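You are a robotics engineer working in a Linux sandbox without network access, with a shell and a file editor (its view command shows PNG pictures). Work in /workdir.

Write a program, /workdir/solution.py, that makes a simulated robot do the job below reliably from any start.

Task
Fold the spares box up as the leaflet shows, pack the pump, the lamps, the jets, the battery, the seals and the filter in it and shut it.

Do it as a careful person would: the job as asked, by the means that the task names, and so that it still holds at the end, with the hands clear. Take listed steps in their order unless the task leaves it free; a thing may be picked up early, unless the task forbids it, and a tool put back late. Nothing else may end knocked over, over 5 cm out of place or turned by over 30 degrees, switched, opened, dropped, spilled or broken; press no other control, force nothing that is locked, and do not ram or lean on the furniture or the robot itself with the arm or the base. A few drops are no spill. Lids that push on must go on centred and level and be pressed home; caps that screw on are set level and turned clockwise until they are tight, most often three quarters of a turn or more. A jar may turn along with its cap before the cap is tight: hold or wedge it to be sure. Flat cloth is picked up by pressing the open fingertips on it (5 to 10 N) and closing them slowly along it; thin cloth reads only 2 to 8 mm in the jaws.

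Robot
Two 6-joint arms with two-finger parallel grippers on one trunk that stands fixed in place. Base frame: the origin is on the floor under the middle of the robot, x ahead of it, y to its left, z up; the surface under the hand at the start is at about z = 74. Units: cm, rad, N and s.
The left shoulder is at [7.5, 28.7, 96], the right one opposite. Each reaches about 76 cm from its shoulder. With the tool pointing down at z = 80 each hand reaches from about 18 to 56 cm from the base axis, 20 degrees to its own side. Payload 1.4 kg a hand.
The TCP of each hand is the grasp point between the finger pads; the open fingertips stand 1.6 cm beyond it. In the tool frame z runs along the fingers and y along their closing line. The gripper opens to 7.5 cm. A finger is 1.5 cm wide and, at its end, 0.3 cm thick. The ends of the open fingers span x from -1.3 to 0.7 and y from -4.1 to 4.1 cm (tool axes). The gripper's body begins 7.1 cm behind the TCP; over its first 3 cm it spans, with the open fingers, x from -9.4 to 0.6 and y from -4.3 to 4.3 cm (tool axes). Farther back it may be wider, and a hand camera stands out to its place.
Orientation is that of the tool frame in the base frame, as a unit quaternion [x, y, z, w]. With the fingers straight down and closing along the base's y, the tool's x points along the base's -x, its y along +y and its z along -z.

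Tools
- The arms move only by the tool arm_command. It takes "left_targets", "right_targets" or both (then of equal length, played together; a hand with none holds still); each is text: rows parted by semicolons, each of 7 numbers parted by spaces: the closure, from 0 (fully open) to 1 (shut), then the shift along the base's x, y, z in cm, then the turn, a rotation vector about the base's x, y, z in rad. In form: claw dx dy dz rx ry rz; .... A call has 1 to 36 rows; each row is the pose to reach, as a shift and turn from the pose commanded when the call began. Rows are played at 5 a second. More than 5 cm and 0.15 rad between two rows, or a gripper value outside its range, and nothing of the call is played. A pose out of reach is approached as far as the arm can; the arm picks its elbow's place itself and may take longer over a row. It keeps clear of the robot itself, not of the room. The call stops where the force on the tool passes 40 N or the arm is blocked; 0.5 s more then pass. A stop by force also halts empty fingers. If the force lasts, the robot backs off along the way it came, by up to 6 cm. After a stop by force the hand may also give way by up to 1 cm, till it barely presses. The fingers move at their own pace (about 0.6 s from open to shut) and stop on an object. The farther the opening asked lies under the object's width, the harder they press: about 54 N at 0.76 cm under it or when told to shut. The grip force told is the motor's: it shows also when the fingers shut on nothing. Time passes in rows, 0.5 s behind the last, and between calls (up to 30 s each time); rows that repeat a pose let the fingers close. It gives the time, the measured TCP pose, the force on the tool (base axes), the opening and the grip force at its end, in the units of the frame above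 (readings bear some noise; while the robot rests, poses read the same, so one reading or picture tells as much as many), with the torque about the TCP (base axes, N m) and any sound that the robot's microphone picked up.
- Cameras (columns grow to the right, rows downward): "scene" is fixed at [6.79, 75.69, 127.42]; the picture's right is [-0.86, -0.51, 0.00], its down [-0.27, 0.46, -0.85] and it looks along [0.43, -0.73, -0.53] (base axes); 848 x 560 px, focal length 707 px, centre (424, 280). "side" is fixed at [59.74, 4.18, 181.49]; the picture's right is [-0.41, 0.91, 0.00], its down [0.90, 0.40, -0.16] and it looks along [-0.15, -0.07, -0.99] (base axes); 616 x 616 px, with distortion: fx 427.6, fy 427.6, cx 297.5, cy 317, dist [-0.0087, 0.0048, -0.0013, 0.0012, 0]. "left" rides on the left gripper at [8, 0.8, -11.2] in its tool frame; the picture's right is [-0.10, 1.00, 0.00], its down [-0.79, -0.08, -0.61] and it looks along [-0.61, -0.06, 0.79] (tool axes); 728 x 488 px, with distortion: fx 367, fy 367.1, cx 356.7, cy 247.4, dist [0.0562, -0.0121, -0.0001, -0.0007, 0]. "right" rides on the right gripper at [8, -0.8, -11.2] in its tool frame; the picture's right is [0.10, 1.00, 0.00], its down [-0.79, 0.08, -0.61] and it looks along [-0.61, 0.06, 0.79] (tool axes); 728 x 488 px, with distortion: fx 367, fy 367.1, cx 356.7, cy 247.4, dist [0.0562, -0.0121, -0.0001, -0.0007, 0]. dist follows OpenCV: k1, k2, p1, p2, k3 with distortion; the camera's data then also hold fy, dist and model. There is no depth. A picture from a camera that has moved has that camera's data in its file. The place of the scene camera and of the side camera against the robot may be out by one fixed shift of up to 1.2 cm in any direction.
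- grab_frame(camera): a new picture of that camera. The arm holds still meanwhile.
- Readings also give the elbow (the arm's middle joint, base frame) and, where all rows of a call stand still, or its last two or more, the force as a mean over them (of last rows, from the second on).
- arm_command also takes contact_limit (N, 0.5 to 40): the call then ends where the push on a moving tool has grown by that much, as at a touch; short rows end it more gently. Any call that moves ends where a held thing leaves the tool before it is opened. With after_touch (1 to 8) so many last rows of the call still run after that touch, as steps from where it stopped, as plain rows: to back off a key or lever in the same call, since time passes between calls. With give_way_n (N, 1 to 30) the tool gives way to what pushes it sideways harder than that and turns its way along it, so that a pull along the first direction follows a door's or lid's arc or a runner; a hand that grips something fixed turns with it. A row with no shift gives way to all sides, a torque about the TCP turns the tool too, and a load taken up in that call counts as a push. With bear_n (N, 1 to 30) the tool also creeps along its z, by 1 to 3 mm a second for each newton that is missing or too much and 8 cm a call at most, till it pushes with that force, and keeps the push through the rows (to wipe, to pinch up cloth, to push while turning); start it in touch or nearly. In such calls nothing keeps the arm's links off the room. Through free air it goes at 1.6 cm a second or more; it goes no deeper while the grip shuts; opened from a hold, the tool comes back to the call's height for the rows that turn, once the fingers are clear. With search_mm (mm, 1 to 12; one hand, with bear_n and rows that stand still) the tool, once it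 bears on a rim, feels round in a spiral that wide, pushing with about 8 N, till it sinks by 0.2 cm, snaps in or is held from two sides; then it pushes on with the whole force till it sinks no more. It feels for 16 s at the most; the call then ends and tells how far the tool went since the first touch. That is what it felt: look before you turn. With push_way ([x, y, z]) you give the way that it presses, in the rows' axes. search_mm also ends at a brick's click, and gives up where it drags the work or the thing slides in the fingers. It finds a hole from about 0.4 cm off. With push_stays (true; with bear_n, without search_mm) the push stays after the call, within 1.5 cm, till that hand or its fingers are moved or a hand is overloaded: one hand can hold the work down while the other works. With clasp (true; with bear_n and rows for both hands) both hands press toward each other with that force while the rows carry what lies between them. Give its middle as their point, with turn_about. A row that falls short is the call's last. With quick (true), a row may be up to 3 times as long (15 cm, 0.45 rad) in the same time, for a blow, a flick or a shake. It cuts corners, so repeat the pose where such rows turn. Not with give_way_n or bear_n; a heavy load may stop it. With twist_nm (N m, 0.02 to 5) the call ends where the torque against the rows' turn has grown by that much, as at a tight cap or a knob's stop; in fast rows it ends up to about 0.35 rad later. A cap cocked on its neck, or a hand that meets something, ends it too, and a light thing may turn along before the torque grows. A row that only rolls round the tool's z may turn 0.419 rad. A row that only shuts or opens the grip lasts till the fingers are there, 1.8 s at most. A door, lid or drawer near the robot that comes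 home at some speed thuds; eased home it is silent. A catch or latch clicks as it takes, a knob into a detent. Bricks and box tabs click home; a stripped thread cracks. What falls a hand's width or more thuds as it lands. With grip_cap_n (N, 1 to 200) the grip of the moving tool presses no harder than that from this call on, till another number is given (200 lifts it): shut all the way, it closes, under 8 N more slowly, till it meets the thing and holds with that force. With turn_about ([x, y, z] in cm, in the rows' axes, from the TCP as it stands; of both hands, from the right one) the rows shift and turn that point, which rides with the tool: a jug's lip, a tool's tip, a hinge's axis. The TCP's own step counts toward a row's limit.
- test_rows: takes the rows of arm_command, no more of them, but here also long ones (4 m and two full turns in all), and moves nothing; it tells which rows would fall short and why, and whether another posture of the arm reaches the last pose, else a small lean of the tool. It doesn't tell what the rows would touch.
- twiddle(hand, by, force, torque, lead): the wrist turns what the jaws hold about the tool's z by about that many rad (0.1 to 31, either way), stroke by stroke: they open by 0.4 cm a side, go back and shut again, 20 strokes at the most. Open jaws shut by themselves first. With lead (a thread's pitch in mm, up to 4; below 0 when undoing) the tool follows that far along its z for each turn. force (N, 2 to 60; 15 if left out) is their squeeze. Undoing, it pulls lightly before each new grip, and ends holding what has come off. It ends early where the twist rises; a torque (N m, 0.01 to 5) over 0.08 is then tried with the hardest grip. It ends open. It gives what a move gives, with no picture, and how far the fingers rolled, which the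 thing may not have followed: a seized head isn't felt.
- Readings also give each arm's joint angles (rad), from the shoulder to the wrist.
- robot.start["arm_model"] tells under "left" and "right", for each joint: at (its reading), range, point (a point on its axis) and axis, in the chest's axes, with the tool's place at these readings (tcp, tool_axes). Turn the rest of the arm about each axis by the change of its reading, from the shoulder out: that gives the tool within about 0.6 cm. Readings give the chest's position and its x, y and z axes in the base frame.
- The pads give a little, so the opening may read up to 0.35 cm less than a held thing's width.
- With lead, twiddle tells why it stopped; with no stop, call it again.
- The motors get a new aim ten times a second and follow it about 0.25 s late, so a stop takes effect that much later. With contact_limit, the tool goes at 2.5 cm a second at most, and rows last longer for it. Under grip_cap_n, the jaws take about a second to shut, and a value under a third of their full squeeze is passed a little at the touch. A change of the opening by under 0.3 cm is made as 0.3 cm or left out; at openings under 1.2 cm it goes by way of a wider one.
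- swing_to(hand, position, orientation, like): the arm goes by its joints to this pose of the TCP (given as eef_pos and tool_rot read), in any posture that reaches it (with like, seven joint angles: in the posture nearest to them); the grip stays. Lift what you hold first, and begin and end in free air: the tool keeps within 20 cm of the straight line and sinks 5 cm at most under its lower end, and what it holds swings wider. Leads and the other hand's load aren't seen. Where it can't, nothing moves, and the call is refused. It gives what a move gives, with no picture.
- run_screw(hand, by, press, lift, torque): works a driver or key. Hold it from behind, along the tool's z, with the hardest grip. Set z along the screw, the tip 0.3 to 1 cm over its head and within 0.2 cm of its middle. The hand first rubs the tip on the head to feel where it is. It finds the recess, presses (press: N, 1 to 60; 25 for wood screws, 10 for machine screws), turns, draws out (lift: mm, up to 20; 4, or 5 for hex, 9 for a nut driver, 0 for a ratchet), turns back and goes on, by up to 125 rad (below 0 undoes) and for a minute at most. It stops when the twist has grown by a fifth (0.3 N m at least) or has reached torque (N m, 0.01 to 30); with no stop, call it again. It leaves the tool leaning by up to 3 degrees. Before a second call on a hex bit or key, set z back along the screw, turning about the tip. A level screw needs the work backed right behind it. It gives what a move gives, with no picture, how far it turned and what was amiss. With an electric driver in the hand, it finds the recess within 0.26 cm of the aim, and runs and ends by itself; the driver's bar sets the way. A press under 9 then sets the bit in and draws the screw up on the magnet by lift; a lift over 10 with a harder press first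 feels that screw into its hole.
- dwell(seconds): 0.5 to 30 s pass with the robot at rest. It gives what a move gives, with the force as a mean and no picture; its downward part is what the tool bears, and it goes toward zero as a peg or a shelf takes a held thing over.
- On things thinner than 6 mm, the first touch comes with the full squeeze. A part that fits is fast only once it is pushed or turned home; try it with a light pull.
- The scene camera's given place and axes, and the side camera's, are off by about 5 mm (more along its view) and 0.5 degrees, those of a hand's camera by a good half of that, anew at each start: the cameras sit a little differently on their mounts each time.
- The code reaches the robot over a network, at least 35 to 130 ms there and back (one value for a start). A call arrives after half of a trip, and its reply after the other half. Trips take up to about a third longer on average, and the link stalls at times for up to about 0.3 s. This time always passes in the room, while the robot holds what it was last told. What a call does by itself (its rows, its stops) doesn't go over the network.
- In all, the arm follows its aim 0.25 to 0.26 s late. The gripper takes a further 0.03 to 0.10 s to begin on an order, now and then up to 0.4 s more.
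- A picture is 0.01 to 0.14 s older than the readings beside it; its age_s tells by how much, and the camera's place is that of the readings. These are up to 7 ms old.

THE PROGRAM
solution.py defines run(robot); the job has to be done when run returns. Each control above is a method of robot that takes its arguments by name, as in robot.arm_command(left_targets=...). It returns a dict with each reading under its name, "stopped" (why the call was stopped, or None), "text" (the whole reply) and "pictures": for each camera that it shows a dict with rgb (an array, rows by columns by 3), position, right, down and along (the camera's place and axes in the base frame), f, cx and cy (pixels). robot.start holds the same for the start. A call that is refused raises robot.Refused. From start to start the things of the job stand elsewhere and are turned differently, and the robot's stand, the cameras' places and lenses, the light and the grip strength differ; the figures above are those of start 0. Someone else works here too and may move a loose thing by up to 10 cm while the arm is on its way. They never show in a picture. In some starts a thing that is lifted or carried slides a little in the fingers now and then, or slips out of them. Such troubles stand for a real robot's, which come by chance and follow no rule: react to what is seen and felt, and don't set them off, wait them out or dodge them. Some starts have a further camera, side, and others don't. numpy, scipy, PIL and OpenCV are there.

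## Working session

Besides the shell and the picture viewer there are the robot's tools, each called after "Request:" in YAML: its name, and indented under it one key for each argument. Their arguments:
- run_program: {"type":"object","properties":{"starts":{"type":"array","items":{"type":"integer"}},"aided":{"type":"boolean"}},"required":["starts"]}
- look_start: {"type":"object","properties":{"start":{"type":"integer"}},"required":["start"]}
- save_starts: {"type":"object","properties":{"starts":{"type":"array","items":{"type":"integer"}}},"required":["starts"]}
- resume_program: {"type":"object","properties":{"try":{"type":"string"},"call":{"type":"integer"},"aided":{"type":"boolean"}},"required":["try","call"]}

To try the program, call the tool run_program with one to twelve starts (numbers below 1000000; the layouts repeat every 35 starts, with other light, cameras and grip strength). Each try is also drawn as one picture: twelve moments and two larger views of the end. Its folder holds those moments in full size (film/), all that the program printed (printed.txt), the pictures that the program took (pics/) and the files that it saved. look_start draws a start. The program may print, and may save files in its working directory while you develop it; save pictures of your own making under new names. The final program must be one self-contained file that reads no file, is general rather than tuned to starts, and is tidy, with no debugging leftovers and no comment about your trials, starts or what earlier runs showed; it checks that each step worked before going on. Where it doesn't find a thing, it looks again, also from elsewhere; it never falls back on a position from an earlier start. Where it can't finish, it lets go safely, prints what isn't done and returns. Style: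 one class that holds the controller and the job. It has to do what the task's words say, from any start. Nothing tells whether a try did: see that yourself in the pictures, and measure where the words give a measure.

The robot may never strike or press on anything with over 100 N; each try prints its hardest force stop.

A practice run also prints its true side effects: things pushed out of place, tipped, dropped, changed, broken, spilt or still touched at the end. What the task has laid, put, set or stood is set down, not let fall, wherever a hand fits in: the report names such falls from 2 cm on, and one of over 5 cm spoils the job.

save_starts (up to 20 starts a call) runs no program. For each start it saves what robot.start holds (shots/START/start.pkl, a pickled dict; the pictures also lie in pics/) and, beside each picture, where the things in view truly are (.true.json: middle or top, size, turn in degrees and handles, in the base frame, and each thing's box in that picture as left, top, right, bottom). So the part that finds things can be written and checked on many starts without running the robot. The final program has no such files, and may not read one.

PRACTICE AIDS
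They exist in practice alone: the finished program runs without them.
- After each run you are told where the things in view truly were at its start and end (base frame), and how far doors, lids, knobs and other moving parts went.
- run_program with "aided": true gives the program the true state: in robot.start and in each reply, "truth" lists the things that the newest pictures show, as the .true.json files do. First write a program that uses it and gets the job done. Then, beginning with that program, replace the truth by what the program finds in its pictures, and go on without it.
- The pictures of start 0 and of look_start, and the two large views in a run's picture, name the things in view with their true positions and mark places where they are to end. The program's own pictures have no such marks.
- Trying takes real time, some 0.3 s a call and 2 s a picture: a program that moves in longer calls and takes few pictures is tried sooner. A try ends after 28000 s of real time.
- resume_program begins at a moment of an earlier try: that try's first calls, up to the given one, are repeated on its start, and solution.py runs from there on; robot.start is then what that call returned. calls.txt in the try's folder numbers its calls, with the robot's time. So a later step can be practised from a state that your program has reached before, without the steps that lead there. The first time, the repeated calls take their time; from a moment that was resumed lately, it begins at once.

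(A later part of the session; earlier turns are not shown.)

```bash
cd /workdir; sed -n 266,312p src/e_fold.py; cat src/b_arm.py
```

```text
        work, wanted = ("far " if name[1] > 0 else "near ") + name[0], 85 if name[0] == "side" else 87
        for _ in range(10):
            before = self.folds[name]
            if before < 33:
                self.pry(hand, name, along, work)
            elif before < 60 or name[0] == "wing":
                self.crease(hand, name, along, work)
            else:
                self.bend(hand, name, along)
            if before > 55 and self.folds[name] >= wanted:
                return
            wanted -= 1.5 * (before > 55)
        raise Unfinished(f"a {name[0]} doesn't stay up")

    def ear_grip(self, name, flip, angle):
        """The pose of a hand that pinches an ear from above."""
        end, side = (-1 if name[0] == "front ear" else 1), name[1]
        swing = pose((side * 10.15, end * 7.83, 0), rot("z", end * side * angle))
        return self.box @ swing @ pose((0, end * (4.5 if flip * end < 0 else 3.8), 3.2), rot("z", 90 * flip) @ DOWN, TIP)

    def ear_swing(self, hand, name):
        """The pose astride an ear, and the grip and the angles with which the wrist swings it farthest."""
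        middle = apply(panel_frames(self.box, self.folds)[name], (name[1] * 14.2, PANELS[name][3][2][1], CARD / 2))
        swings = []
        for flip in (1, -1):
            for first in self.folds[name] + np.array([0, 12, 24, 36]):
                angles = np.linspace(first, 153, 13)
                grips = [self.ear_grip(name, flip, angle) for angle in angles]
                astride = shifted(grips[0], (middle - apply(grips[0], TIP)) * (1, 1, 0))
                count = next((k for k, grip in enumerate(grips) if not self.reaches(hand, grip)), 13)
                if count > 1 and self.reaches(hand, astride):
                    swings.append((angles[count - 1] - 0.1 * first, astride, flip, angles[:count]))
        if not swings:
            raise Unfinished(f"the {hand} hand can't reach a {name[0]}")
        return max(swings, key=lambda swing: swing[0])[1:]

    def fold_ear(self, name):
        """Pinch an ear, swing it far into the box and let it spring back square."""
        hand, work, hold = "left", "back ear", self.hold_wall
        if name[0] == "front ear":
            hand, work, hold = "right", "far side", lambda: self.hold_flat(0, 18, 12)
        for _ in range(4):
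            astride, flip, angles = self.prepare(hand, work, lambda: self.ear_swing(hand, name), hold)
            arc = [self.ear_grip(name, flip, angle) for angle in angles]
            self.travel(hand, self.above(hand, astride, 4), 0.3, astride)
            self.move(hand, 1, arc[0], 1, grip_cap_n=200)
            if 0.08 < self.width(hand) < 0.7:


class SparesBoxJob:
    """The controller of both arms, their cameras, and the job."""

    def __init__(self, robot):
        self.robot = robot
        self.reading = robot.start
        self.fixed = [name for name in ("scene", "side") if name in robot.start["pictures"]]
        self.mirror = 1
        self.model_arms()
        self.command = {hand: self.chain[hand]["tool"] for hand in HANDS}
        self.closure = {hand: 1 - self.width(hand) / OPENING for hand in HANDS}
        self.push = {hand: np.zeros(6) for hand in HANDS}
        self.arm_error = {hand: np.zeros(9) for hand in HANDS}
        self.lens_error = {name: np.eye(4) for name in (*HANDS, *self.fixed)}
        self.drift = {hand: np.eye(4) for hand in HANDS}
        self.box = np.eye(4)
        self.folds = dict.fromkeys(CREASES, 0.0)
        self.table = None
        self.cartons = {}
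        self.clicks = 0

    # ---------------------------------------------------------------- the robot, and its mirror image

    def mirrored(self, frame):
        flip = np.diag([1, self.mirror, 1, 1.0])
        return flip @ frame @ flip

    def limb(self, name):
        """The robot's own name for a hand or a camera."""
        return name if self.mirror > 0 else OTHER.get(name, name)

    def swap_sides(self):
        """Go on in the mirror image of the room, in which the lid lies to the left."""
        self.mirror = -1
        self.model_arms()
        self.command = {hand: self.mirrored(self.command[self.limb(hand)]) for hand in HANDS}
        self.closure = {hand: self.closure[self.limb(hand)] for hand in HANDS}
        self.box = self.mirrored(self.box) @ pose(rotation=rot("z", 180))

    def model_arms(self):
        start, flip = self.robot.start, np.array([1, self.mirror, 1])
        chest = pose(start["chest position"], rotation_of(start["chest axes"]))
        self.chain, self.mount = {}, {}
        for hand in HANDS:
            model = start["arm_model"][self.limb(hand)]
            axes = np.array(model["axis"])[JOINTS] @ chest[:3, :3].T * flip * self.mirror
            self.chain[hand] = {
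                "at": np.array(model["at"])[JOINTS],
                "range": np.array(model["range"])[JOINTS],
                "points": apply(chest, np.array(model["point"])[JOINTS]) * flip,
                "axes": axes / np.linalg.norm(axes, axis=1)[:, None],
                "tool": self.mirrored(chest @ pose(model["tcp"], rotation_of(model["tool_axes"]))),
                "sense": 1 if self.limb(hand) == "right" else -1,
            }
            self.mount[hand] = inverse(self.chain[hand]["tool"]) @ self.camera_pose(start["pictures"][self.limb(hand)])

    def joints(self, hand):
        return np.array(self.reading[self.limb(hand) + "_joint angles"])[JOINTS]

    def width(self, hand):
        return self.reading[self.limb(hand) + "_width"]

    def rest(self, seconds):
        self.reading = self.robot.dwell(seconds=seconds)

    # ---------------------------------------------------------------- kinematics

    def forward(self, hand, joints):
        """The tool's pose, and a point and the axis of each joint."""
        chain, frame, points, axes = self.chain[hand], np.eye(4), [], []
        for point, axis, angle in zip(chain["points"], chain["axes"], joints - chain["at"]):
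            points.append(apply(frame, point))
            axes.append(frame[:3, :3] @ axis)
            frame = frame @ pose(point, spin(axis * angle), point)
        return frame @ chain["tool"], np.array(points), np.array(axes)

    def solve(self, hand, target, joints):
        """Joint angles for a pose, and by how much they miss it."""
        weights = np.array([1, 1, 1, 20, 20, 20.0])
        for _ in range(60):
            tool, points, axes = self.forward(hand, joints)
            miss = gap(target, tool) * weights
            if np.linalg.norm(miss) < 2e-3:
                break
            slope = np.vstack([np.cross(axes, tool[:3, 3] - points).T, axes.T]) * weights[:, None]
            step = np.linalg.solve(slope.T @ slope + 0.5 * np.eye(6), slope.T @ miss)
            before = joints
            joints = np.clip(joints + step / max(1.0, abs(step).max() / 0.3), *self.chain[hand]["range"].T)
            if abs(joints - before).max() < 1e-5:
                break
        return joints, np.linalg.norm(miss)

    def joint_error(self, hand, joints, error=None):
        """How far the links stand from the motors' readings: a fixed offset and a sag under their weight."""
        error = self.arm_error[hand] if error is None else error
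        tool, points, axes = self.forward(hand, joints)
        masses = np.array([points[2], points[3], apply(tool, (-4, 0, -12))])
        result = error[:6].copy()
        for k in (1, 2, 3):
            result[k] += error[5 + k] * np.cross(masses[k - 1:] - points[k], (0, 0, -0.01)).sum(0) @ axes[k]
        return result

    def real(self, hand, joints=None):
        """Where the tool truly is at these readings."""
        joints = self.joints(hand) if joints is None else joints
        return self.drift[hand] @ self.forward(hand, joints + self.joint_error(hand, joints))[0]

    def aim(self, hand):
        """Where the tool would truly be if it kept to its command."""
        joints = commanded = self.solve(hand, self.command[hand], self.joints(hand))[0]
        for _ in range(4):
            joints = commanded - self.lean(hand, joints, self.push[hand])
        return self.real(hand, joints)

    def lean(self, hand, joints, force):
        """How far the joints give way under a force that the fingertips exert."""
        tool, points, axes = self.forward(hand, joints)
        return ((np.cross(apply(tool, TIP) - points, force[:3]) + force[3:]) * axes).sum(1) / STIFFNESS

    def bearable(self, hand, joints, force):
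        """As much of a force as the arm can exert before it trails its command so far that it counts as blocked."""
        trail = gap(self.forward(hand, joints + self.lean(hand, joints, force))[0], self.forward(hand, joints)[0])
        return force / max(1.0, np.linalg.norm(trail[:3]) / 9.0)

    def motor_angles(self, hand, target, seed, spare=0.0):
        """Readings at which the tool is truly at target, or None where the joints have less than spare left."""
        links, miss = self.solve(hand, inverse(self.drift[hand]) @ target, seed)
        joints = links - self.joint_error(hand, links - self.arm_error[hand][:6])
        low, high = self.chain[hand]["range"].T
        if miss > 0.05 or joints[2] < 0.36 + 3 * spare or (joints < low + spare).any() or (joints > high - spare).any():
            return None
        return joints

    def posture(self, hand, target, spare=0.0):
        return self.motor_angles(hand, target, np.array([0.3 * self.chain[hand]["sense"], 0.7, 1.4, 0.8, 1.57, 0.0]), spare)

    def reaches(self, hand, target):
        body = apply(target, BODY)
        if ((body[:, 0] < 17.8) & (body[:, 2] > 81) & (body[:, 2] < 94)).any():
            return False
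        return apply(target, HOUSING)[:, 2].min() > TABLE + 0.6 and self.posture(hand, target, 0.045) is not None

    def bearing(self, hand, point):
        """The direction in which an arm reaches out to a point."""
        x, y = (np.asarray(point) - self.chain[hand]["points"][0])[:2]
        return np.degrees(np.arctan2(y, x))

    def above(self, hand, target, rise):
        """The pose so much higher, leaning, turned or drawn in as far as the arm's reach asks."""
        tip = apply(target, TIP) + (0, 0, rise)
        outward = rot("z", self.bearing(hand, tip))[:, 0]
        for turn in (0, 8, -8):
            for lean in (0, 4, 8, 12, 17, 23, 30, 40, -8, -16):
                for back in (0, 0.2 * rise):
                    rotation = spin(np.radians(lean) * np.cross(outward, (0, 0, 1))) @ rot("z", turn) @ target[:3, :3]
                    if self.reaches(hand, pose(tip - back * outward, rotation, TIP)):
                        return pose(tip - back * outward, rotation, TIP)
        raise Unfinished(f"the {hand} hand can't get above {np.round(target[:3, 3])}")

    # ---------------------------------------------------------------- motion

    def rows(self, hand, path, step):
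        """Commands and closures along a path of true poses.

        A number in the path sets the closure. A pose may be paired with a force that the fingertips
        are to exert there: the soft joints are then aimed that much beyond it."""
        here, closure, push = self.aim(hand), self.closure[hand], self.push[hand]
        joints = self.solve(hand, self.command[hand], self.joints(hand))[0]
        joints = joints - self.lean(hand, joints, push)
        rows = []
        for entry in path:
            if np.isscalar(entry):
                closure = entry
                continue
            target, force = (entry[0], np.r_[entry[1], 0, 0, 0][:6]) if isinstance(entry, tuple) else (entry, np.zeros(6))
            change = np.linalg.norm((force - push) / (1, 1, 1, 24, 24, 24))
            way = self.way(hand, here, joints, target, step, change)
            for k, joints in enumerate(way, 1):
                exerted = self.bearable(hand, joints, push + k / len(way) * (force - push))
                rows.append((self.forward(hand, joints + self.lean(hand, joints, exerted))[0], closure, exerted))
            here, push = target, force
        if not rows or np.isscalar(path[-1]):
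            rows += [(rows[-1][0] if rows else self.command[hand], closure, push)] * 2
        return rows

    def way(self, hand, here, joints, target, step, change):
        """Joint angles row by row: along the straight line where the arm can follow it, else by the joints."""
        def shares(shift, turn):
            count = int(np.ceil(max(1, (shift + 0.25 * change) / step, turn / min(0.125, 0.06 * step) + change / 4)))
            return np.arange(1, count + 1) / count

        straight = [joints]
        for share in shares(*np.linalg.norm(gap(target, here).reshape(2, 3), axis=1)):
            if straight[-1] is not None:
                straight.append(self.motor_angles(hand, blend(here, target, share), straight[-1]))
        if straight[-1] is not None:
            return straight[1:]
        goal = self.posture(hand, target)
        if goal is None:
            raise Unfinished(f"the {hand} hand can't reach {np.round(target[:3, 3])}")
        poses = [self.forward(hand, joints + share * (goal - joints))[0] for share in np.linspace(0, 1, 11)]
        pace = 10 * np.max([np.linalg.norm(gap(a, b).reshape(2, 3), axis=1) for a, b in zip(poses, poses[1:])], 0)
        return [joints + share * (goal - joints) for share in shares(*pace)]

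    def play(self, rows, **options):
        """Play rows of one hand or both; tells whether they were stopped."""
        length = max(map(len, rows.values()))
        rows = {hand: part + part[-1:] * (length - len(part)) for hand, part in rows.items()}
        for first in range(0, length, 36):
            texts = {}
            for hand, part in rows.items():
                start = self.mirrored(self.command[hand])
                texts[self.limb(hand) + "_targets"] = ";".join(
                    " ".join(f"{value:.4f}" for value in (np.clip(closure, 0, 1), *gap(self.mirrored(target), start)))
                    for target, closure, _ in part[first:first + 36])
            self.reading = self.robot.arm_command(**texts, **options)
            self.clicks += self.reading["text"].count("click")
            self.watcher = None
            for hand, part in rows.items():
                self.command[hand], self.closure[hand], self.push[hand] = part[first:first + 36][-1]
            for hand in HANDS:
                if self.reading["stopped"] or self.limb(hand) + " hand out of reach" in self.reading["text"]:
                    self.command[hand], self.push[hand] = self.forward(hand, self.joints(hand))[0], np.zeros(6)
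            if self.reading["stopped"]:
                return True
        return False

    def take_stock(self, hand):
        """In free air the tool keeps to its command, unless a stop has changed that unnoticed."""
        tool = self.forward(hand, self.joints(hand))[0]
        if np.linalg.norm(gap(self.command[hand], tool) * (1, 1, 1, 15, 15, 15)) > 0.8:
            self.command[hand] = tool

    def move(self, hand, *path, step=3.5, **options):
        return self.play({hand: self.rows(hand, path, step)}, **options)

    def move_both(self, paths, step=3.5, **options):
        return self.play({hand: self.rows(hand, path, step) for hand, path in paths.items()}, **options)

    def obstacles(self, but=None):
        """Points on the box and on the cartons."""
        points = [apply(frame, FACES[name]) for name, frame in panel_frames(self.box, self.folds).items()]
        return np.vstack(points + [apply(carton["pose"], block(carton["size"], 0.8))
                                   for name, carton in self.cartons.items() if name != but])

    def travel(self, hand, target, closure, *then, lowest=8.0):
        """Go to target over the top of everything on the way."""
        here = self.aim(hand)
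        if np.linalg.norm(gap(here, target) * (1, 1, 0, 6, 6, 6)) < 3:
            return self.move(hand, closure, target, *then)
        start, end, points = apply(here, TIP), apply(target, TIP), self.obstacles()
        way = (end - start)[:2]
        share = np.clip((points - start)[:, :2] @ way / (way @ way + 1e-6), 0, 1)
        near = np.linalg.norm((points - start)[:, :2] - share[:, None] * way, axis=1) < 13
        level = max(TABLE + lowest, points[near, 2].max(initial=0) + 3.0)
        out, over = ([self.above(hand, place, level - tip[2])] * 2 if tip[2] < level - 0.5 else []
                     for place, tip in ((here, start), (target, end)))
        unload = [here] if self.push[hand].any() else []
        return self.move(hand, *unload, *out, closure, *over, target, *then)

    def home(self, hand):
        return pose((26, 30 if hand == "left" else -30, TABLE + 28), DOWN)

    def park(self, hand):
        if np.linalg.norm(gap(self.aim(hand), self.home(hand))[:3]) > 3:
            self.travel(hand, self.home(hand), 0, lowest=12)
            self.take_stock(hand)

    def settle(self, hand, target, tolerance=0.15, axes=(1, 1, 1)):
        """Make up for the joints' friction until the fingertips are at target."""
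        for _ in range(3):
            miss = (apply(target, TIP) - apply(self.real(hand), TIP)) * axes
            if np.linalg.norm(miss) < tolerance or np.linalg.norm(miss) > 1.5:
                break
            self.move(hand, shifted(self.aim(hand), miss))

    def lower(self, hand, target, height):
        """Come to rest right over target, then go straight down to it."""
        over = self.above(hand, target, height)
        self.settle(hand, over, axes=(1, 1, 0))
        return self.move(hand, shifted(target, gap(self.aim(hand), over)[:3] * (1, 1, 0)), step=1.2)
```

```bash
cd /workdir; cat src/c_see.py
```

```text
    # ---------------------------------------------------------------- pictures

    def camera_pose(self, picture):
        return self.mirrored(pose(picture["position"], rotation_of([picture["right"], picture["down"], picture["along"]])))

    def view(self, camera, picture=None):
        """A new picture, with the camera's true pose and a mask of what the robot doesn't hide."""
        if picture is None:
            picture = self.robot.grab_frame(camera=self.limb(camera))["pictures"][self.limb(camera)]
        smooth = gaussian_filter(np.asarray(picture["rgb"], np.float32), (0.7, 0.7, 0))
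        view = {"camera": camera, "rgb": smooth, "fx": picture["f"], "fy": self.mirror * picture.get("fy", picture["f"]),
                "cx": picture["cx"], "cy": picture["cy"], "dist": picture.get("dist", np.zeros(5)) * np.array([1, 1, self.mirror, 1, 1]),
                "warm": smooth[..., 0] - smooth[..., 2], "light": smooth.mean(2),
                "tint": np.log((smooth[..., 0] + 6) / (smooth[..., 2] + 6)), "told": self.camera_pose(picture)}
        if camera in HANDS:
            view["joints"] = self.solve(camera, view["told"] @ inverse(self.mount[camera]), self.joints(camera))[0]
        self.place(view)
        view["clear"] = self.unhidden(view)
        return view

    def place(self, view):
        camera = view["camera"]
        if camera in HANDS:
            view["pose"] = self.real(camera, view["joints"]) @ self.mount[camera] @ self.lens_error[camera]
        else:
            view["pose"] = view["told"] @ self.lens_error[camera]

    def unhidden(self, view):
        lumps = [cuboid((-6, 16.6), (-41, 41), (84, 92))]
        for hand in HANDS:
            own = hand == view["camera"]
            joints = view["joints"] if own else self.joints(hand)
            parts = gripper_parts(self.width(hand))
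            lumps += [apply(self.real(hand, joints), part) for part in (parts[:-1] if own else parts)]
            _, points, axes = self.forward(hand, joints)
            links = [*points[:5], points[4] + 6 * axes[4] * self.chain[hand]["sense"] * self.mirror]
            ball = cuboid((-3, 3), (-3, 3), (-3, 3))
            lumps += [np.vstack([a + ball, b + ball]) for a, b in zip(links, links[1:]) if not own]
        hidden = np.zeros(view["light"].shape, np.uint8)
        for lump in lumps:
            points = (lump[:, None, None] + np.linspace(0, 1, 5)[:, None] * (lump[None] - lump[:, None])[:, :, None])
            points = points.reshape(-1, 3)
            points = points[apply(inverse(view["pose"]), points)[:, 2] > 1.0]
            if len(points) > 2:
                pixels = np.clip(project(view, points), -3000, 3000).astype(np.int32)
                cv2.fillConvexPoly(hidden, cv2.convexHull(pixels), 1)
        hidden = cv2.dilate(hidden, np.ones((11, 11) if view["camera"] in HANDS else (5, 5)))
        return (hidden == 0).astype(np.float32)

    def lens_shift(self, view):
        """How far a hand camera sits from its given place, by the outline of the open fingers."""
        hand, half = view["camera"], self.width(view["camera"]) / 2
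        z = np.linspace(-3.5, 1.0, 10)
        thick = np.array([1.77, 1.57, 1.35, 1.15, 0.94, 0.76, 0.67, 0.58, 0.47, 0.39])
        deep = np.array([4.08, 3.68, 3.35, 3.03, 2.71, 2.44, 2.16, 1.76, 1.41, 0.9])
        lines = np.array([np.stack(np.broadcast_arrays(x, s * (half + y), z), 1)
                          for s in (1, -1) for x, y in ((0.6, thick), (-deep, 0))])
        level = np.log(view["light"] + 10)

        def seen(shift):
            return project({**view, "pose": self.mount[hand] @ pose(shift)}, lines)

        shift = np.zeros(3)
        for reach in (20, 10, 4):
            pixels = seen(shift)
            normals = np.gradient(pixels, axis=1)[..., ::-1] * (1, -1)
            normals *= np.sign(normals * (pixels - pixels[[1, 0, 3, 2]]))[..., :1] / np.linalg.norm(normals, axis=2)[..., None]
            offsets = np.arange(-reach - 2, reach + 2.1, 0.5)
            values = sample(level, (pixels[:, :, None] + offsets[:, None] * normals[:, :, None]).reshape(40, -1, 2))
            found, height = peak(values[:, 4:] - values[:, :-4], offsets[2:-2])
            shift = least_squares(
                lambda x: np.r_[(((seen(x) - pixels) * normals).sum(2).ravel() - found)[height > 0.1] * 4 / reach, x / 0.4],
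                shift, loss="soft_l1").x
        return shift

    # ---------------------------------------------------------------- the box in pictures

    def covered(self, frames, eye, points, margin):
        """For each point: whether card lies before it, and whether its ray meets card at all."""
        before, met = np.zeros(len(points), bool), np.zeros(len(points), bool)
        for name, frame in frames.items():
            back = inverse(frame)
            start, ends = apply(back, eye), apply(back, points)
            rise = ends[:, 2] - start[2]
            share = (CARD / 2 - start[2]) / np.where(abs(rise) < 1e-9, 1e-9, rise)
            hit = within(PANELS[name][3], start + share[:, None] * (ends - start), margin) & (share > 0)
            met |= hit
            before |= hit & ((1 - share) * np.linalg.norm(ends - start, axis=1) > 0.25)
        return before, met

    def outline(self, view, box, folds, panels=None):
        """The edges of the box, or of some of its panels, that this view should show."""
        frames = panel_frames(box, folds)
        stack = np.array(list(frames.values()))[EDGES[:, 0].astype(int)]
        eye = view["pose"][:3, 3]
        middle = np.einsum("nij,nj->ni", stack[:, :3], np.c_[EDGES[:, 1:3], np.tile((CARD / 2, 1), (len(EDGES), 1))])
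        outward = np.einsum("nij,nj->ni", stack[:, :3, :2], EDGES[:, 3:5])
        rays = (eye - middle) / np.linalg.norm(eye - middle, axis=1)[:, None]
        facing = (rays * stack[:, :3, 2]).sum(1)
        crease = EDGES[:, 5].astype(int)
        bend = np.where(crease >= 0, np.array([folds[name] for name in CREASES])[crease], 0.0)
        lit = (crease == -1) & ((rays * outward).sum(1) > 0) & (outward[:, 2] > 0.5)
        points = middle + (np.sign(facing) * np.where(lit, -0.5, 1) * CARD / 2)[:, None] * stack[:, :3, 2]
        points -= (np.sign(facing) * CARD / 2 * np.tan(np.radians(np.clip(bend, 0, 100) / 2)))[:, None] * outward
        pixels = project(view, points)
        along = project(view, points + 0.05 * np.cross(outward, stack[:, :3, 2])) - pixels
        normals = np.c_[along[:, 1], -along[:, 0]] / (np.linalg.norm(along, axis=1)[:, None] + 1e-9)
        normals *= np.sign((normals * (project(view, points + 0.05 * outward) - pixels)).sum(1))[:, None]
        keep = (abs(facing) > 0.13) & ((crease < 0) | (bend > 35)) & (sample(view["clear"], pixels) > 0.99)
        keep &= (apply(inverse(view["pose"]), points)[:, 2] > 3) & (True if panels is None else panels[EDGES[:, 0].astype(int)])
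        keep[keep] = ~self.covered(frames, eye, (points + lit[:, None] * 0.25 * outward)[keep], 0.1)[0]
        sideways = outward - (outward * rays).sum(1)[:, None] * rays
        beside = points + 0.55 * sideways / np.linalg.norm(sideways, axis=1)[:, None]
        free = ~self.covered(frames, eye, beside[keep], 0.0)[1] | (crease[keep] == -2)
        return {"panel": EDGES[keep, 0].astype(int), "local": np.einsum("nji,nj->ni", stack[keep, :3, :3], points[keep] - stack[keep, :3, 3]),
                "pixels": pixels[keep], "normals": normals[keep], "free": free, "cut": crease[keep] < 0,
                "slot": crease[keep] == -2}

    def edge_strength(self, view, edges, reach):
        """How much each place along the edges' normals looks like the end of a card face."""
        offsets = np.arange(-reach - 3, reach + 3.1, 0.5)
        line = edges["pixels"][:, None] + offsets[:, None] * edges["normals"][:, None]
        warm, light, tint, clear = (sample(view[key], line) for key in ("warm", "light", "tint", "clear"))
        inner, outer = slice(4, -8), slice(8, -4)
        drop = (warm[:, inner] - warm[:, outer]) / (np.maximum(warm[:, :-12], 0) + 15)
        change = (light[:, inner] - light[:, outer]) / (light[:, :-12] + 15)
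        shade = np.where(edges["cut"][:, None], np.maximum(change, -0.7 * change), abs(change))
        strength = np.where(edges["free"][:, None], drop, 2 * shade)
        strength *= (tint[:, :-12] > 0.22) & (clear[:, :-12] > 0.99) & (clear[:, 12:] > 0.99)
        return strength, offsets[6:-6]

    def fit_box(self, views, box, folds, box_spread, fold_spread, view_spread, reaches, panels=None):
        """Fit the box's pose, its creases and the views' poses to the edges in the pictures.

        The spreads tell how far each may be off. Returns the box, the folds, the information
        matrix of all unknowns and the share of the expected edges that were found."""
        size = 6 + len(CREASES)
        spread = np.r_[box_spread, np.radians([fold_spread.get(name, 1.0) for name in CREASES]),
                       np.concatenate([view_spread(view) for view in views])]
        total, folds = np.zeros(len(spread)), dict(folds)
        for reach in reaches:
            found = []
            for view in views:
                edges = self.outline(view, box, folds, panels)
                near = reach if view["camera"] in HANDS else max(2, round(reach / 3))
                strength, offsets = self.edge_strength(view, edges, near)
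                offset, height = peak(np.minimum(strength, 0.6 + 0.1 * strength) * (1 - 0.3 * (offsets / near) ** 2), offsets)
                edges["targets"] = edges["pixels"] + offset[:, None] * edges["normals"]
                edges["trust"] = np.where(edges["free"], 1.0 * (height > 0.2), 0.35 * (height > 0.13))
                edges["trust"] *= ~edges["slot"] | (reach <= 5)
                edges["scale"] = max(0.6, near / 5)
                found.append(edges)
            for _ in range(3):
                frames = panel_frames(box, folds)
                stack = np.array(list(frames.values()))
                pivots = np.array([apply(frames[name], (*PANELS[name][1], CARD / 2)) for name in CREASES])
                axes = np.array([frames[name][:3, :2] @ PANELS[name][2] for name in CREASES])
                normal, pull, hits, expected = np.diag(spread ** -2.0), total / spread ** 2, 0, 1
                for k, (view, edges) in enumerate(zip(views, found)):
                    frame = stack[edges["panel"]]
                    points = np.einsum("nij,nj->ni", frame[:, :3, :3], edges["local"]) + frame[:, :3, 3]
                    pixels = project(view, points)
                    miss = ((pixels - edges["targets"]) * edges["normals"]).sum(1)
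                    grade = np.stack([((project(view, points + 0.01 * axis) - pixels) * edges["normals"]).sum(1) / 0.01
                                      for axis in np.eye(3)], 1)
                    slope = np.zeros((len(points), len(spread)))
                    slope[:, :6] = np.c_[grade, np.cross(points - box[:3, 3], grade)]
                    slope[:, 6:size] = (np.cross(axes, points[:, None] - pivots) * grade[:, None]).sum(2) * CARRIES[edges["panel"]]
                    slope[:, size + 6 * k:size + 6 * k + 6] = -np.c_[grade, np.cross(points - self.pivot(view), grade)]
                    weight = edges["trust"] / (1 + (miss / edges["scale"]) ** 2) / (2.5 * edges["scale"]) ** 2
                    normal += slope.T @ (slope * weight[:, None])
                    pull += slope.T @ (weight * miss)
                    hits += (edges["free"] & (edges["trust"] > 0) & (abs(miss) < 1.5)).sum()
                    expected += edges["free"].sum()
                step = -np.linalg.solve(normal, pull)
                total += step
                box = about(box[:3, 3], step[:6]) @ box
                folds = {name: folds[name] + np.degrees(step[6 + k]) for k, name in enumerate(CREASES)}
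                for k, view in enumerate(views):
                    view["pose"] = about(self.pivot(view), step[size + 6 * k:size + 6 * k + 6]) @ view["pose"]
        return {"box": box, "folds": folds, "information": normal, "share": hits / expected, "hits": hits}

    def pivot(self, view):
        """The point about which a view's pose is least sure to turn: a hand's TCP, or the camera."""
        if view["camera"] in HANDS:
            return (view["pose"] @ inverse(self.mount[view["camera"]]))[:3, 3]
        return view["pose"][:3, 3]

    # ---------------------------------------------------------------- finding the blank, calibration

    def top_view(self, view, key, grid):
        pixels = project(view, grid)
        seen = (sample(view["clear"], pixels) > 0.99) & (apply(inverse(view["pose"]), grid)[..., 2] > 1)
        return sample(view[key], pixels), seen

    def find_box(self, views, yaws):
        """The box's rough pose: its shape, as each camera would see it, is slid and turned over the card-coloured places."""
        cell = 0.75
        grid = table_grid(np.arange(-15, 105, cell), np.arange(-75, 75, cell), TABLE + CARD)
        span = np.arange(-49, 50) * cell
        votes = []
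        for view in views:
            tint, seen = self.top_view(view, "tint", grid)
            votes.append((seen * np.clip((tint - 0.27) / 0.12, -1, 1) * (tint < 0.95)).astype(np.float32))
        flat = max(map(abs, self.folds.values())) < 5
        best = (-np.inf, None)
        for yaw in yaws:
            frames = panel_frames(pose(self.box[:3, 3], rot("z", yaw)), self.folds)
            points = table_grid(span, span, CARD).reshape(-1, 3) + self.box[:3, 3]
            scores = 0
            for view, vote in [(views[0], sum(votes))] if flat else zip(views, votes):
                shape = self.covered(frames, view["pose"][:3, 3], points, 0.2)[1].reshape(99, 99).astype(np.float32)
                scores = scores + cv2.matchTemplate(vote, shape, cv2.TM_CCORR)
            i, j = np.unravel_index(scores.argmax(), scores.shape)
            if scores[i, j] > best[0]:
                best = (scores[i, j], pose(grid[i + 49, j + 49] - (0, 0, CARD), rot("z", yaw)))
        return best[1] if best[0] * cell ** 2 > 250 else None

    def scan_folds(self, views, box, folds, name):
        """The angles of a crease, and of the creases that go with it, that agree best with the pictures."""
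        coarse = np.arange(0, 97, 6.0)
        options = {"front": [{"front": a, "top": b, "inner": b} for a in coarse for b in coarse],
                   "back": [{"back": a, "lid": b} for a in coarse for b in coarse]}
        options = options.get(name, [{name: a} for a in np.arange(0, 124, 3.0)])
        moved = CARRIES[:, CREASES.index(name)]
        scores = np.array([-0.02 * sum(abs(angle - folds[key]) for key, angle in option.items()) for option in options])

        def parts(option, wanted):
            return {key: frame for (key, frame), taken in zip(panel_frames(box, {**folds, **option}).items(), wanted) if taken}

        for view in views:
            eye = view["pose"][:3, 3]
            crease = apply(parts({}, moved)[name], (*PANELS[name][1], 0))
            span = np.linspace(-24, 24, 61)
            points = table_grid(span, span, 0).reshape(-1, 3) @ view["pose"][:3, :3].T + crease
            tint, seen = self.top_view(view, "tint", points)
            seen &= ~self.covered(parts({}, ~moved), eye, points, 0.3)[1]
            points, votes = points[seen], 0.3 * np.clip((tint[seen] - 0.27) / 0.12, -1, 1)
            scores += [votes[self.covered(parts(option, moved), eye, points, 0.0)[1]].sum() for option in options]
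        for k in np.argsort(-scores)[:45]:
            for view in views:
                edges = self.outline(view, box, {**folds, **options[k]}, moved)
                strength, _ = self.edge_strength(view, edges, 4 if view["camera"] in HANDS else 1)
                scores[k] += 100 + (np.clip(strength.max(1, initial=0), 0, 0.45) - 0.17).sum()
        return options[scores.argmax()]

    def track(self, views, unsure):
        """Fit the box to new views. unsure names the creases that have just been worked."""
        def doubt(view):
            return np.repeat((0.3, 0.01) if view["camera"] in HANDS else (0.03, 0.0004), 3)

        def fit(box, folds, reaches, loose, panels):
            spread = {name: 6.0 if name in loose else 3.0 for name in CREASES}
            return self.fit_box(views, box, folds, (1.5, 1.5, 0.02, 0.001, 0.001, 0.08), spread, doubt, reaches, panels)

        sure = ~CARRIES[:, [CREASES.index(name) for name in unsure]].any(1)
        result = fit(self.box, self.folds, (45, 30, 18, 10, 5), (), sure)
        if result["share"] < 0.5:
            poses = [view["pose"] for view in views]
            for view in views:
                self.place(view)
            box = self.find_box(views, heading(self.box) + np.arange(-48, 49, 4))
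            second = result if box is None else fit(box, self.folds, (30, 18, 10, 5), (), sure)
            if second["hits"] > result["hits"]:
                result = second
            else:
                for view, frame in zip(views, poses):
                    view["pose"] = frame
        folds, loose = result["folds"], {}
        for name in unsure:
            loose.update(self.scan_folds(views, result["box"], {**folds, **loose}, name))
        return fit(result["box"], {**folds, **loose}, (18, 10, 5, 3) if len(loose) > len(unsure) else (10, 5, 3), loose, None)

    def look(self, hand, *unsure):
        """Measure the box, its creases, and where this hand truly is beside it."""
        self.take_stock(hand)
        for attempt in range(3):
            self.drift[hand] = np.eye(4)
            views = [self.view(camera) for camera in (hand, *self.fixed[:attempt + 1])]
            told = views[0]["pose"]
            fit = self.track(views, unsure)
            if fit["share"] > 0.35 and fit["hits"] > 40:
                self.box, self.folds = pose((*fit["box"][:2, 3], TABLE), rot("z", heading(fit["box"]))), fit["folds"]
                self.drift[hand], self.watcher = views[0]["pose"] @ inverse(told), hand
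                return views
            self.move(hand, self.above(hand, self.aim(hand), 8) if attempt == 0 else self.overlook(hand))
        raise Unfinished("the box can't be made out")

    def overlook(self, hand, height=25):
        """A pose from which a hand's camera sees the box."""
        way = 1 if hand == "right" else -1
        return pose((np.clip(self.box[0, 3] - 2, 34, 40), -14 * way + 6, TABLE + height), rot("z", 55 * way) @ DOWN)

    def locate_view(self, view):
        """A view's pose against the flat blank, with its information matrix, or None."""
        for search in (False, True):
            box = self.find_box([view], heading(self.box) + np.arange(-12, 13, 3)) if search else self.box
            if box is not None:
                moved = dict(view)
                fit = self.fit_box([moved], box, self.folds, np.full(6, 1e-5), dict.fromkeys(CREASES, 0.01),
                                   lambda _: np.repeat((1.5, 0.06), 3), (60, 45, 30, 20, 12, 7, 4, 3, 3))
                if fit["share"] > 0.6 and fit["hits"] > 50:
                    return {**moved, "in box": inverse(box) @ moved["pose"], "information": fit["information"][-6:, -6:]}
        return None

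    def calibrate(self, sightings):
        """Find the arms' and the fixed cameras' errors, and the blank's pose, from views of the blank."""
        spread = np.r_[5, 5, 0.2, np.tile(np.r_[np.full(6, 0.03), 0.02, 0.02, 0.03], 2),
                       np.tile([0.9, 0.9, 0.9, 0.008, 0.008, 0.008], len(self.fixed))]
        first = self.box
        for hand in HANDS:
            self.drift[hand] = np.eye(4)
        roots = []
        for view in sightings:
            play = np.r_[np.full(3, 0.12), np.full(3, 0.004)] if view["camera"] in HANDS else np.full(6, 1e-4)
            roots.append(np.linalg.cholesky(np.linalg.inv(np.linalg.inv(view["information"]) + np.diag(play ** 2))).T)

        def residuals(x):
            self.box = about(first[:3, 3], np.r_[x[:2], 0, 0, 0, x[2]]) @ first
            for k, hand in enumerate(HANDS):
                self.arm_error[hand] = x[3 + 9 * k:12 + 9 * k]
            for k, camera in enumerate(self.fixed):
                self.lens_error[camera] = about(np.zeros(3), x[21 + 6 * k:27 + 6 * k])
            result = [x / spread]
            for view, root in zip(sightings, roots):
                self.place(view)
                measured = {**view, "pose": self.box @ view["in box"]}
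                result.append(root @ np.r_[self.pivot(measured) - self.pivot(view), gap(measured["pose"], view["pose"])[3:]])
            return np.concatenate(result)

        best = least_squares(residuals, np.zeros(len(spread)), x_scale=spread, loss="soft_l1", f_scale=2.0, max_nfev=12)
        return residuals(best.x)[len(spread):].reshape(-1, 6)

    def survey_poses(self, hand):
        """Poses of many kinds from which a hand's camera sees the blank and the table beside it."""
        way = 1 if hand == "right" else -1
        middle = np.clip(apply(self.box, (-3, 5, 0)), (34, -5, TABLE), (39, 5, TABLE))
        stances = [(0, -8, 18, 0, 0), (0, -8, 12, 40, 0), (2, -2, 9, 90, 0), (8, -5, 9, 80, 25), (-3, -3, 9, 50, 25),
                   (-2, -5, 9, 0, 0), (0, -18, 9, 90, 0), (12, -26, 14, 50, 25), (2, -38, 16, 55, 0)]
        poses = [pose(middle + (x, way * y, z), rot("z", way * turn) @ rot("y", -lean) @ DOWN) for x, y, z, turn, lean in stances]
        return [target for target in poses if self.reaches(hand, target)]

    def find_blank(self):
        self.move_both({hand: [0, self.home(hand)] for hand in HANDS})
        for hand in (None, *HANDS):
            if hand:
                self.move(hand, self.overlook(hand))
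            box = self.find_box([self.view(camera) for camera in (*HANDS, *self.fixed)], np.arange(0, 360, 4))
            if hand:
                self.park(hand)
            if box is not None:
                self.box = box
                return
        raise Unfinished("the blank isn't to be seen")

    def survey(self):
        """Find the blank, the table and the cartons, and set the arms and cameras right by the blank."""
        self.find_blank()
        if abs(heading(self.box)) > 90:
            self.swap_sides()
        for _ in range(3):
            views = [self.view(camera) for camera in (*self.fixed, *HANDS)]
            first = self.locate_view(views[0])
            for hand in HANDS:
                for target in self.survey_poses(hand):
                    self.move(hand, target)
                    views.append(self.view(hand))
                self.park(hand)
                shifts = [self.lens_shift(view) for view in views if view["camera"] == hand]
                self.lens_error[hand] = pose(np.median(shifts, 0))
            last = self.locate_view(self.view("scene"))
            if first and last and np.linalg.norm(apply(last["in box"] @ inverse(first["in box"]), (0, 0, 0))) < 1.0:
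                sightings = [sighting for sighting in map(self.locate_view, views) if sighting]
                if all(sum(sighting["camera"] == hand for sighting in sightings) >= 4 for hand in HANDS):
                    break
            self.find_blank()
        else:
            raise Unfinished("the blank can't be measured")
        self.calibrate(sightings)
        for view in views:
            self.place(view)
        self.table = self.find_table(views)
        self.note_cartons(views)
```

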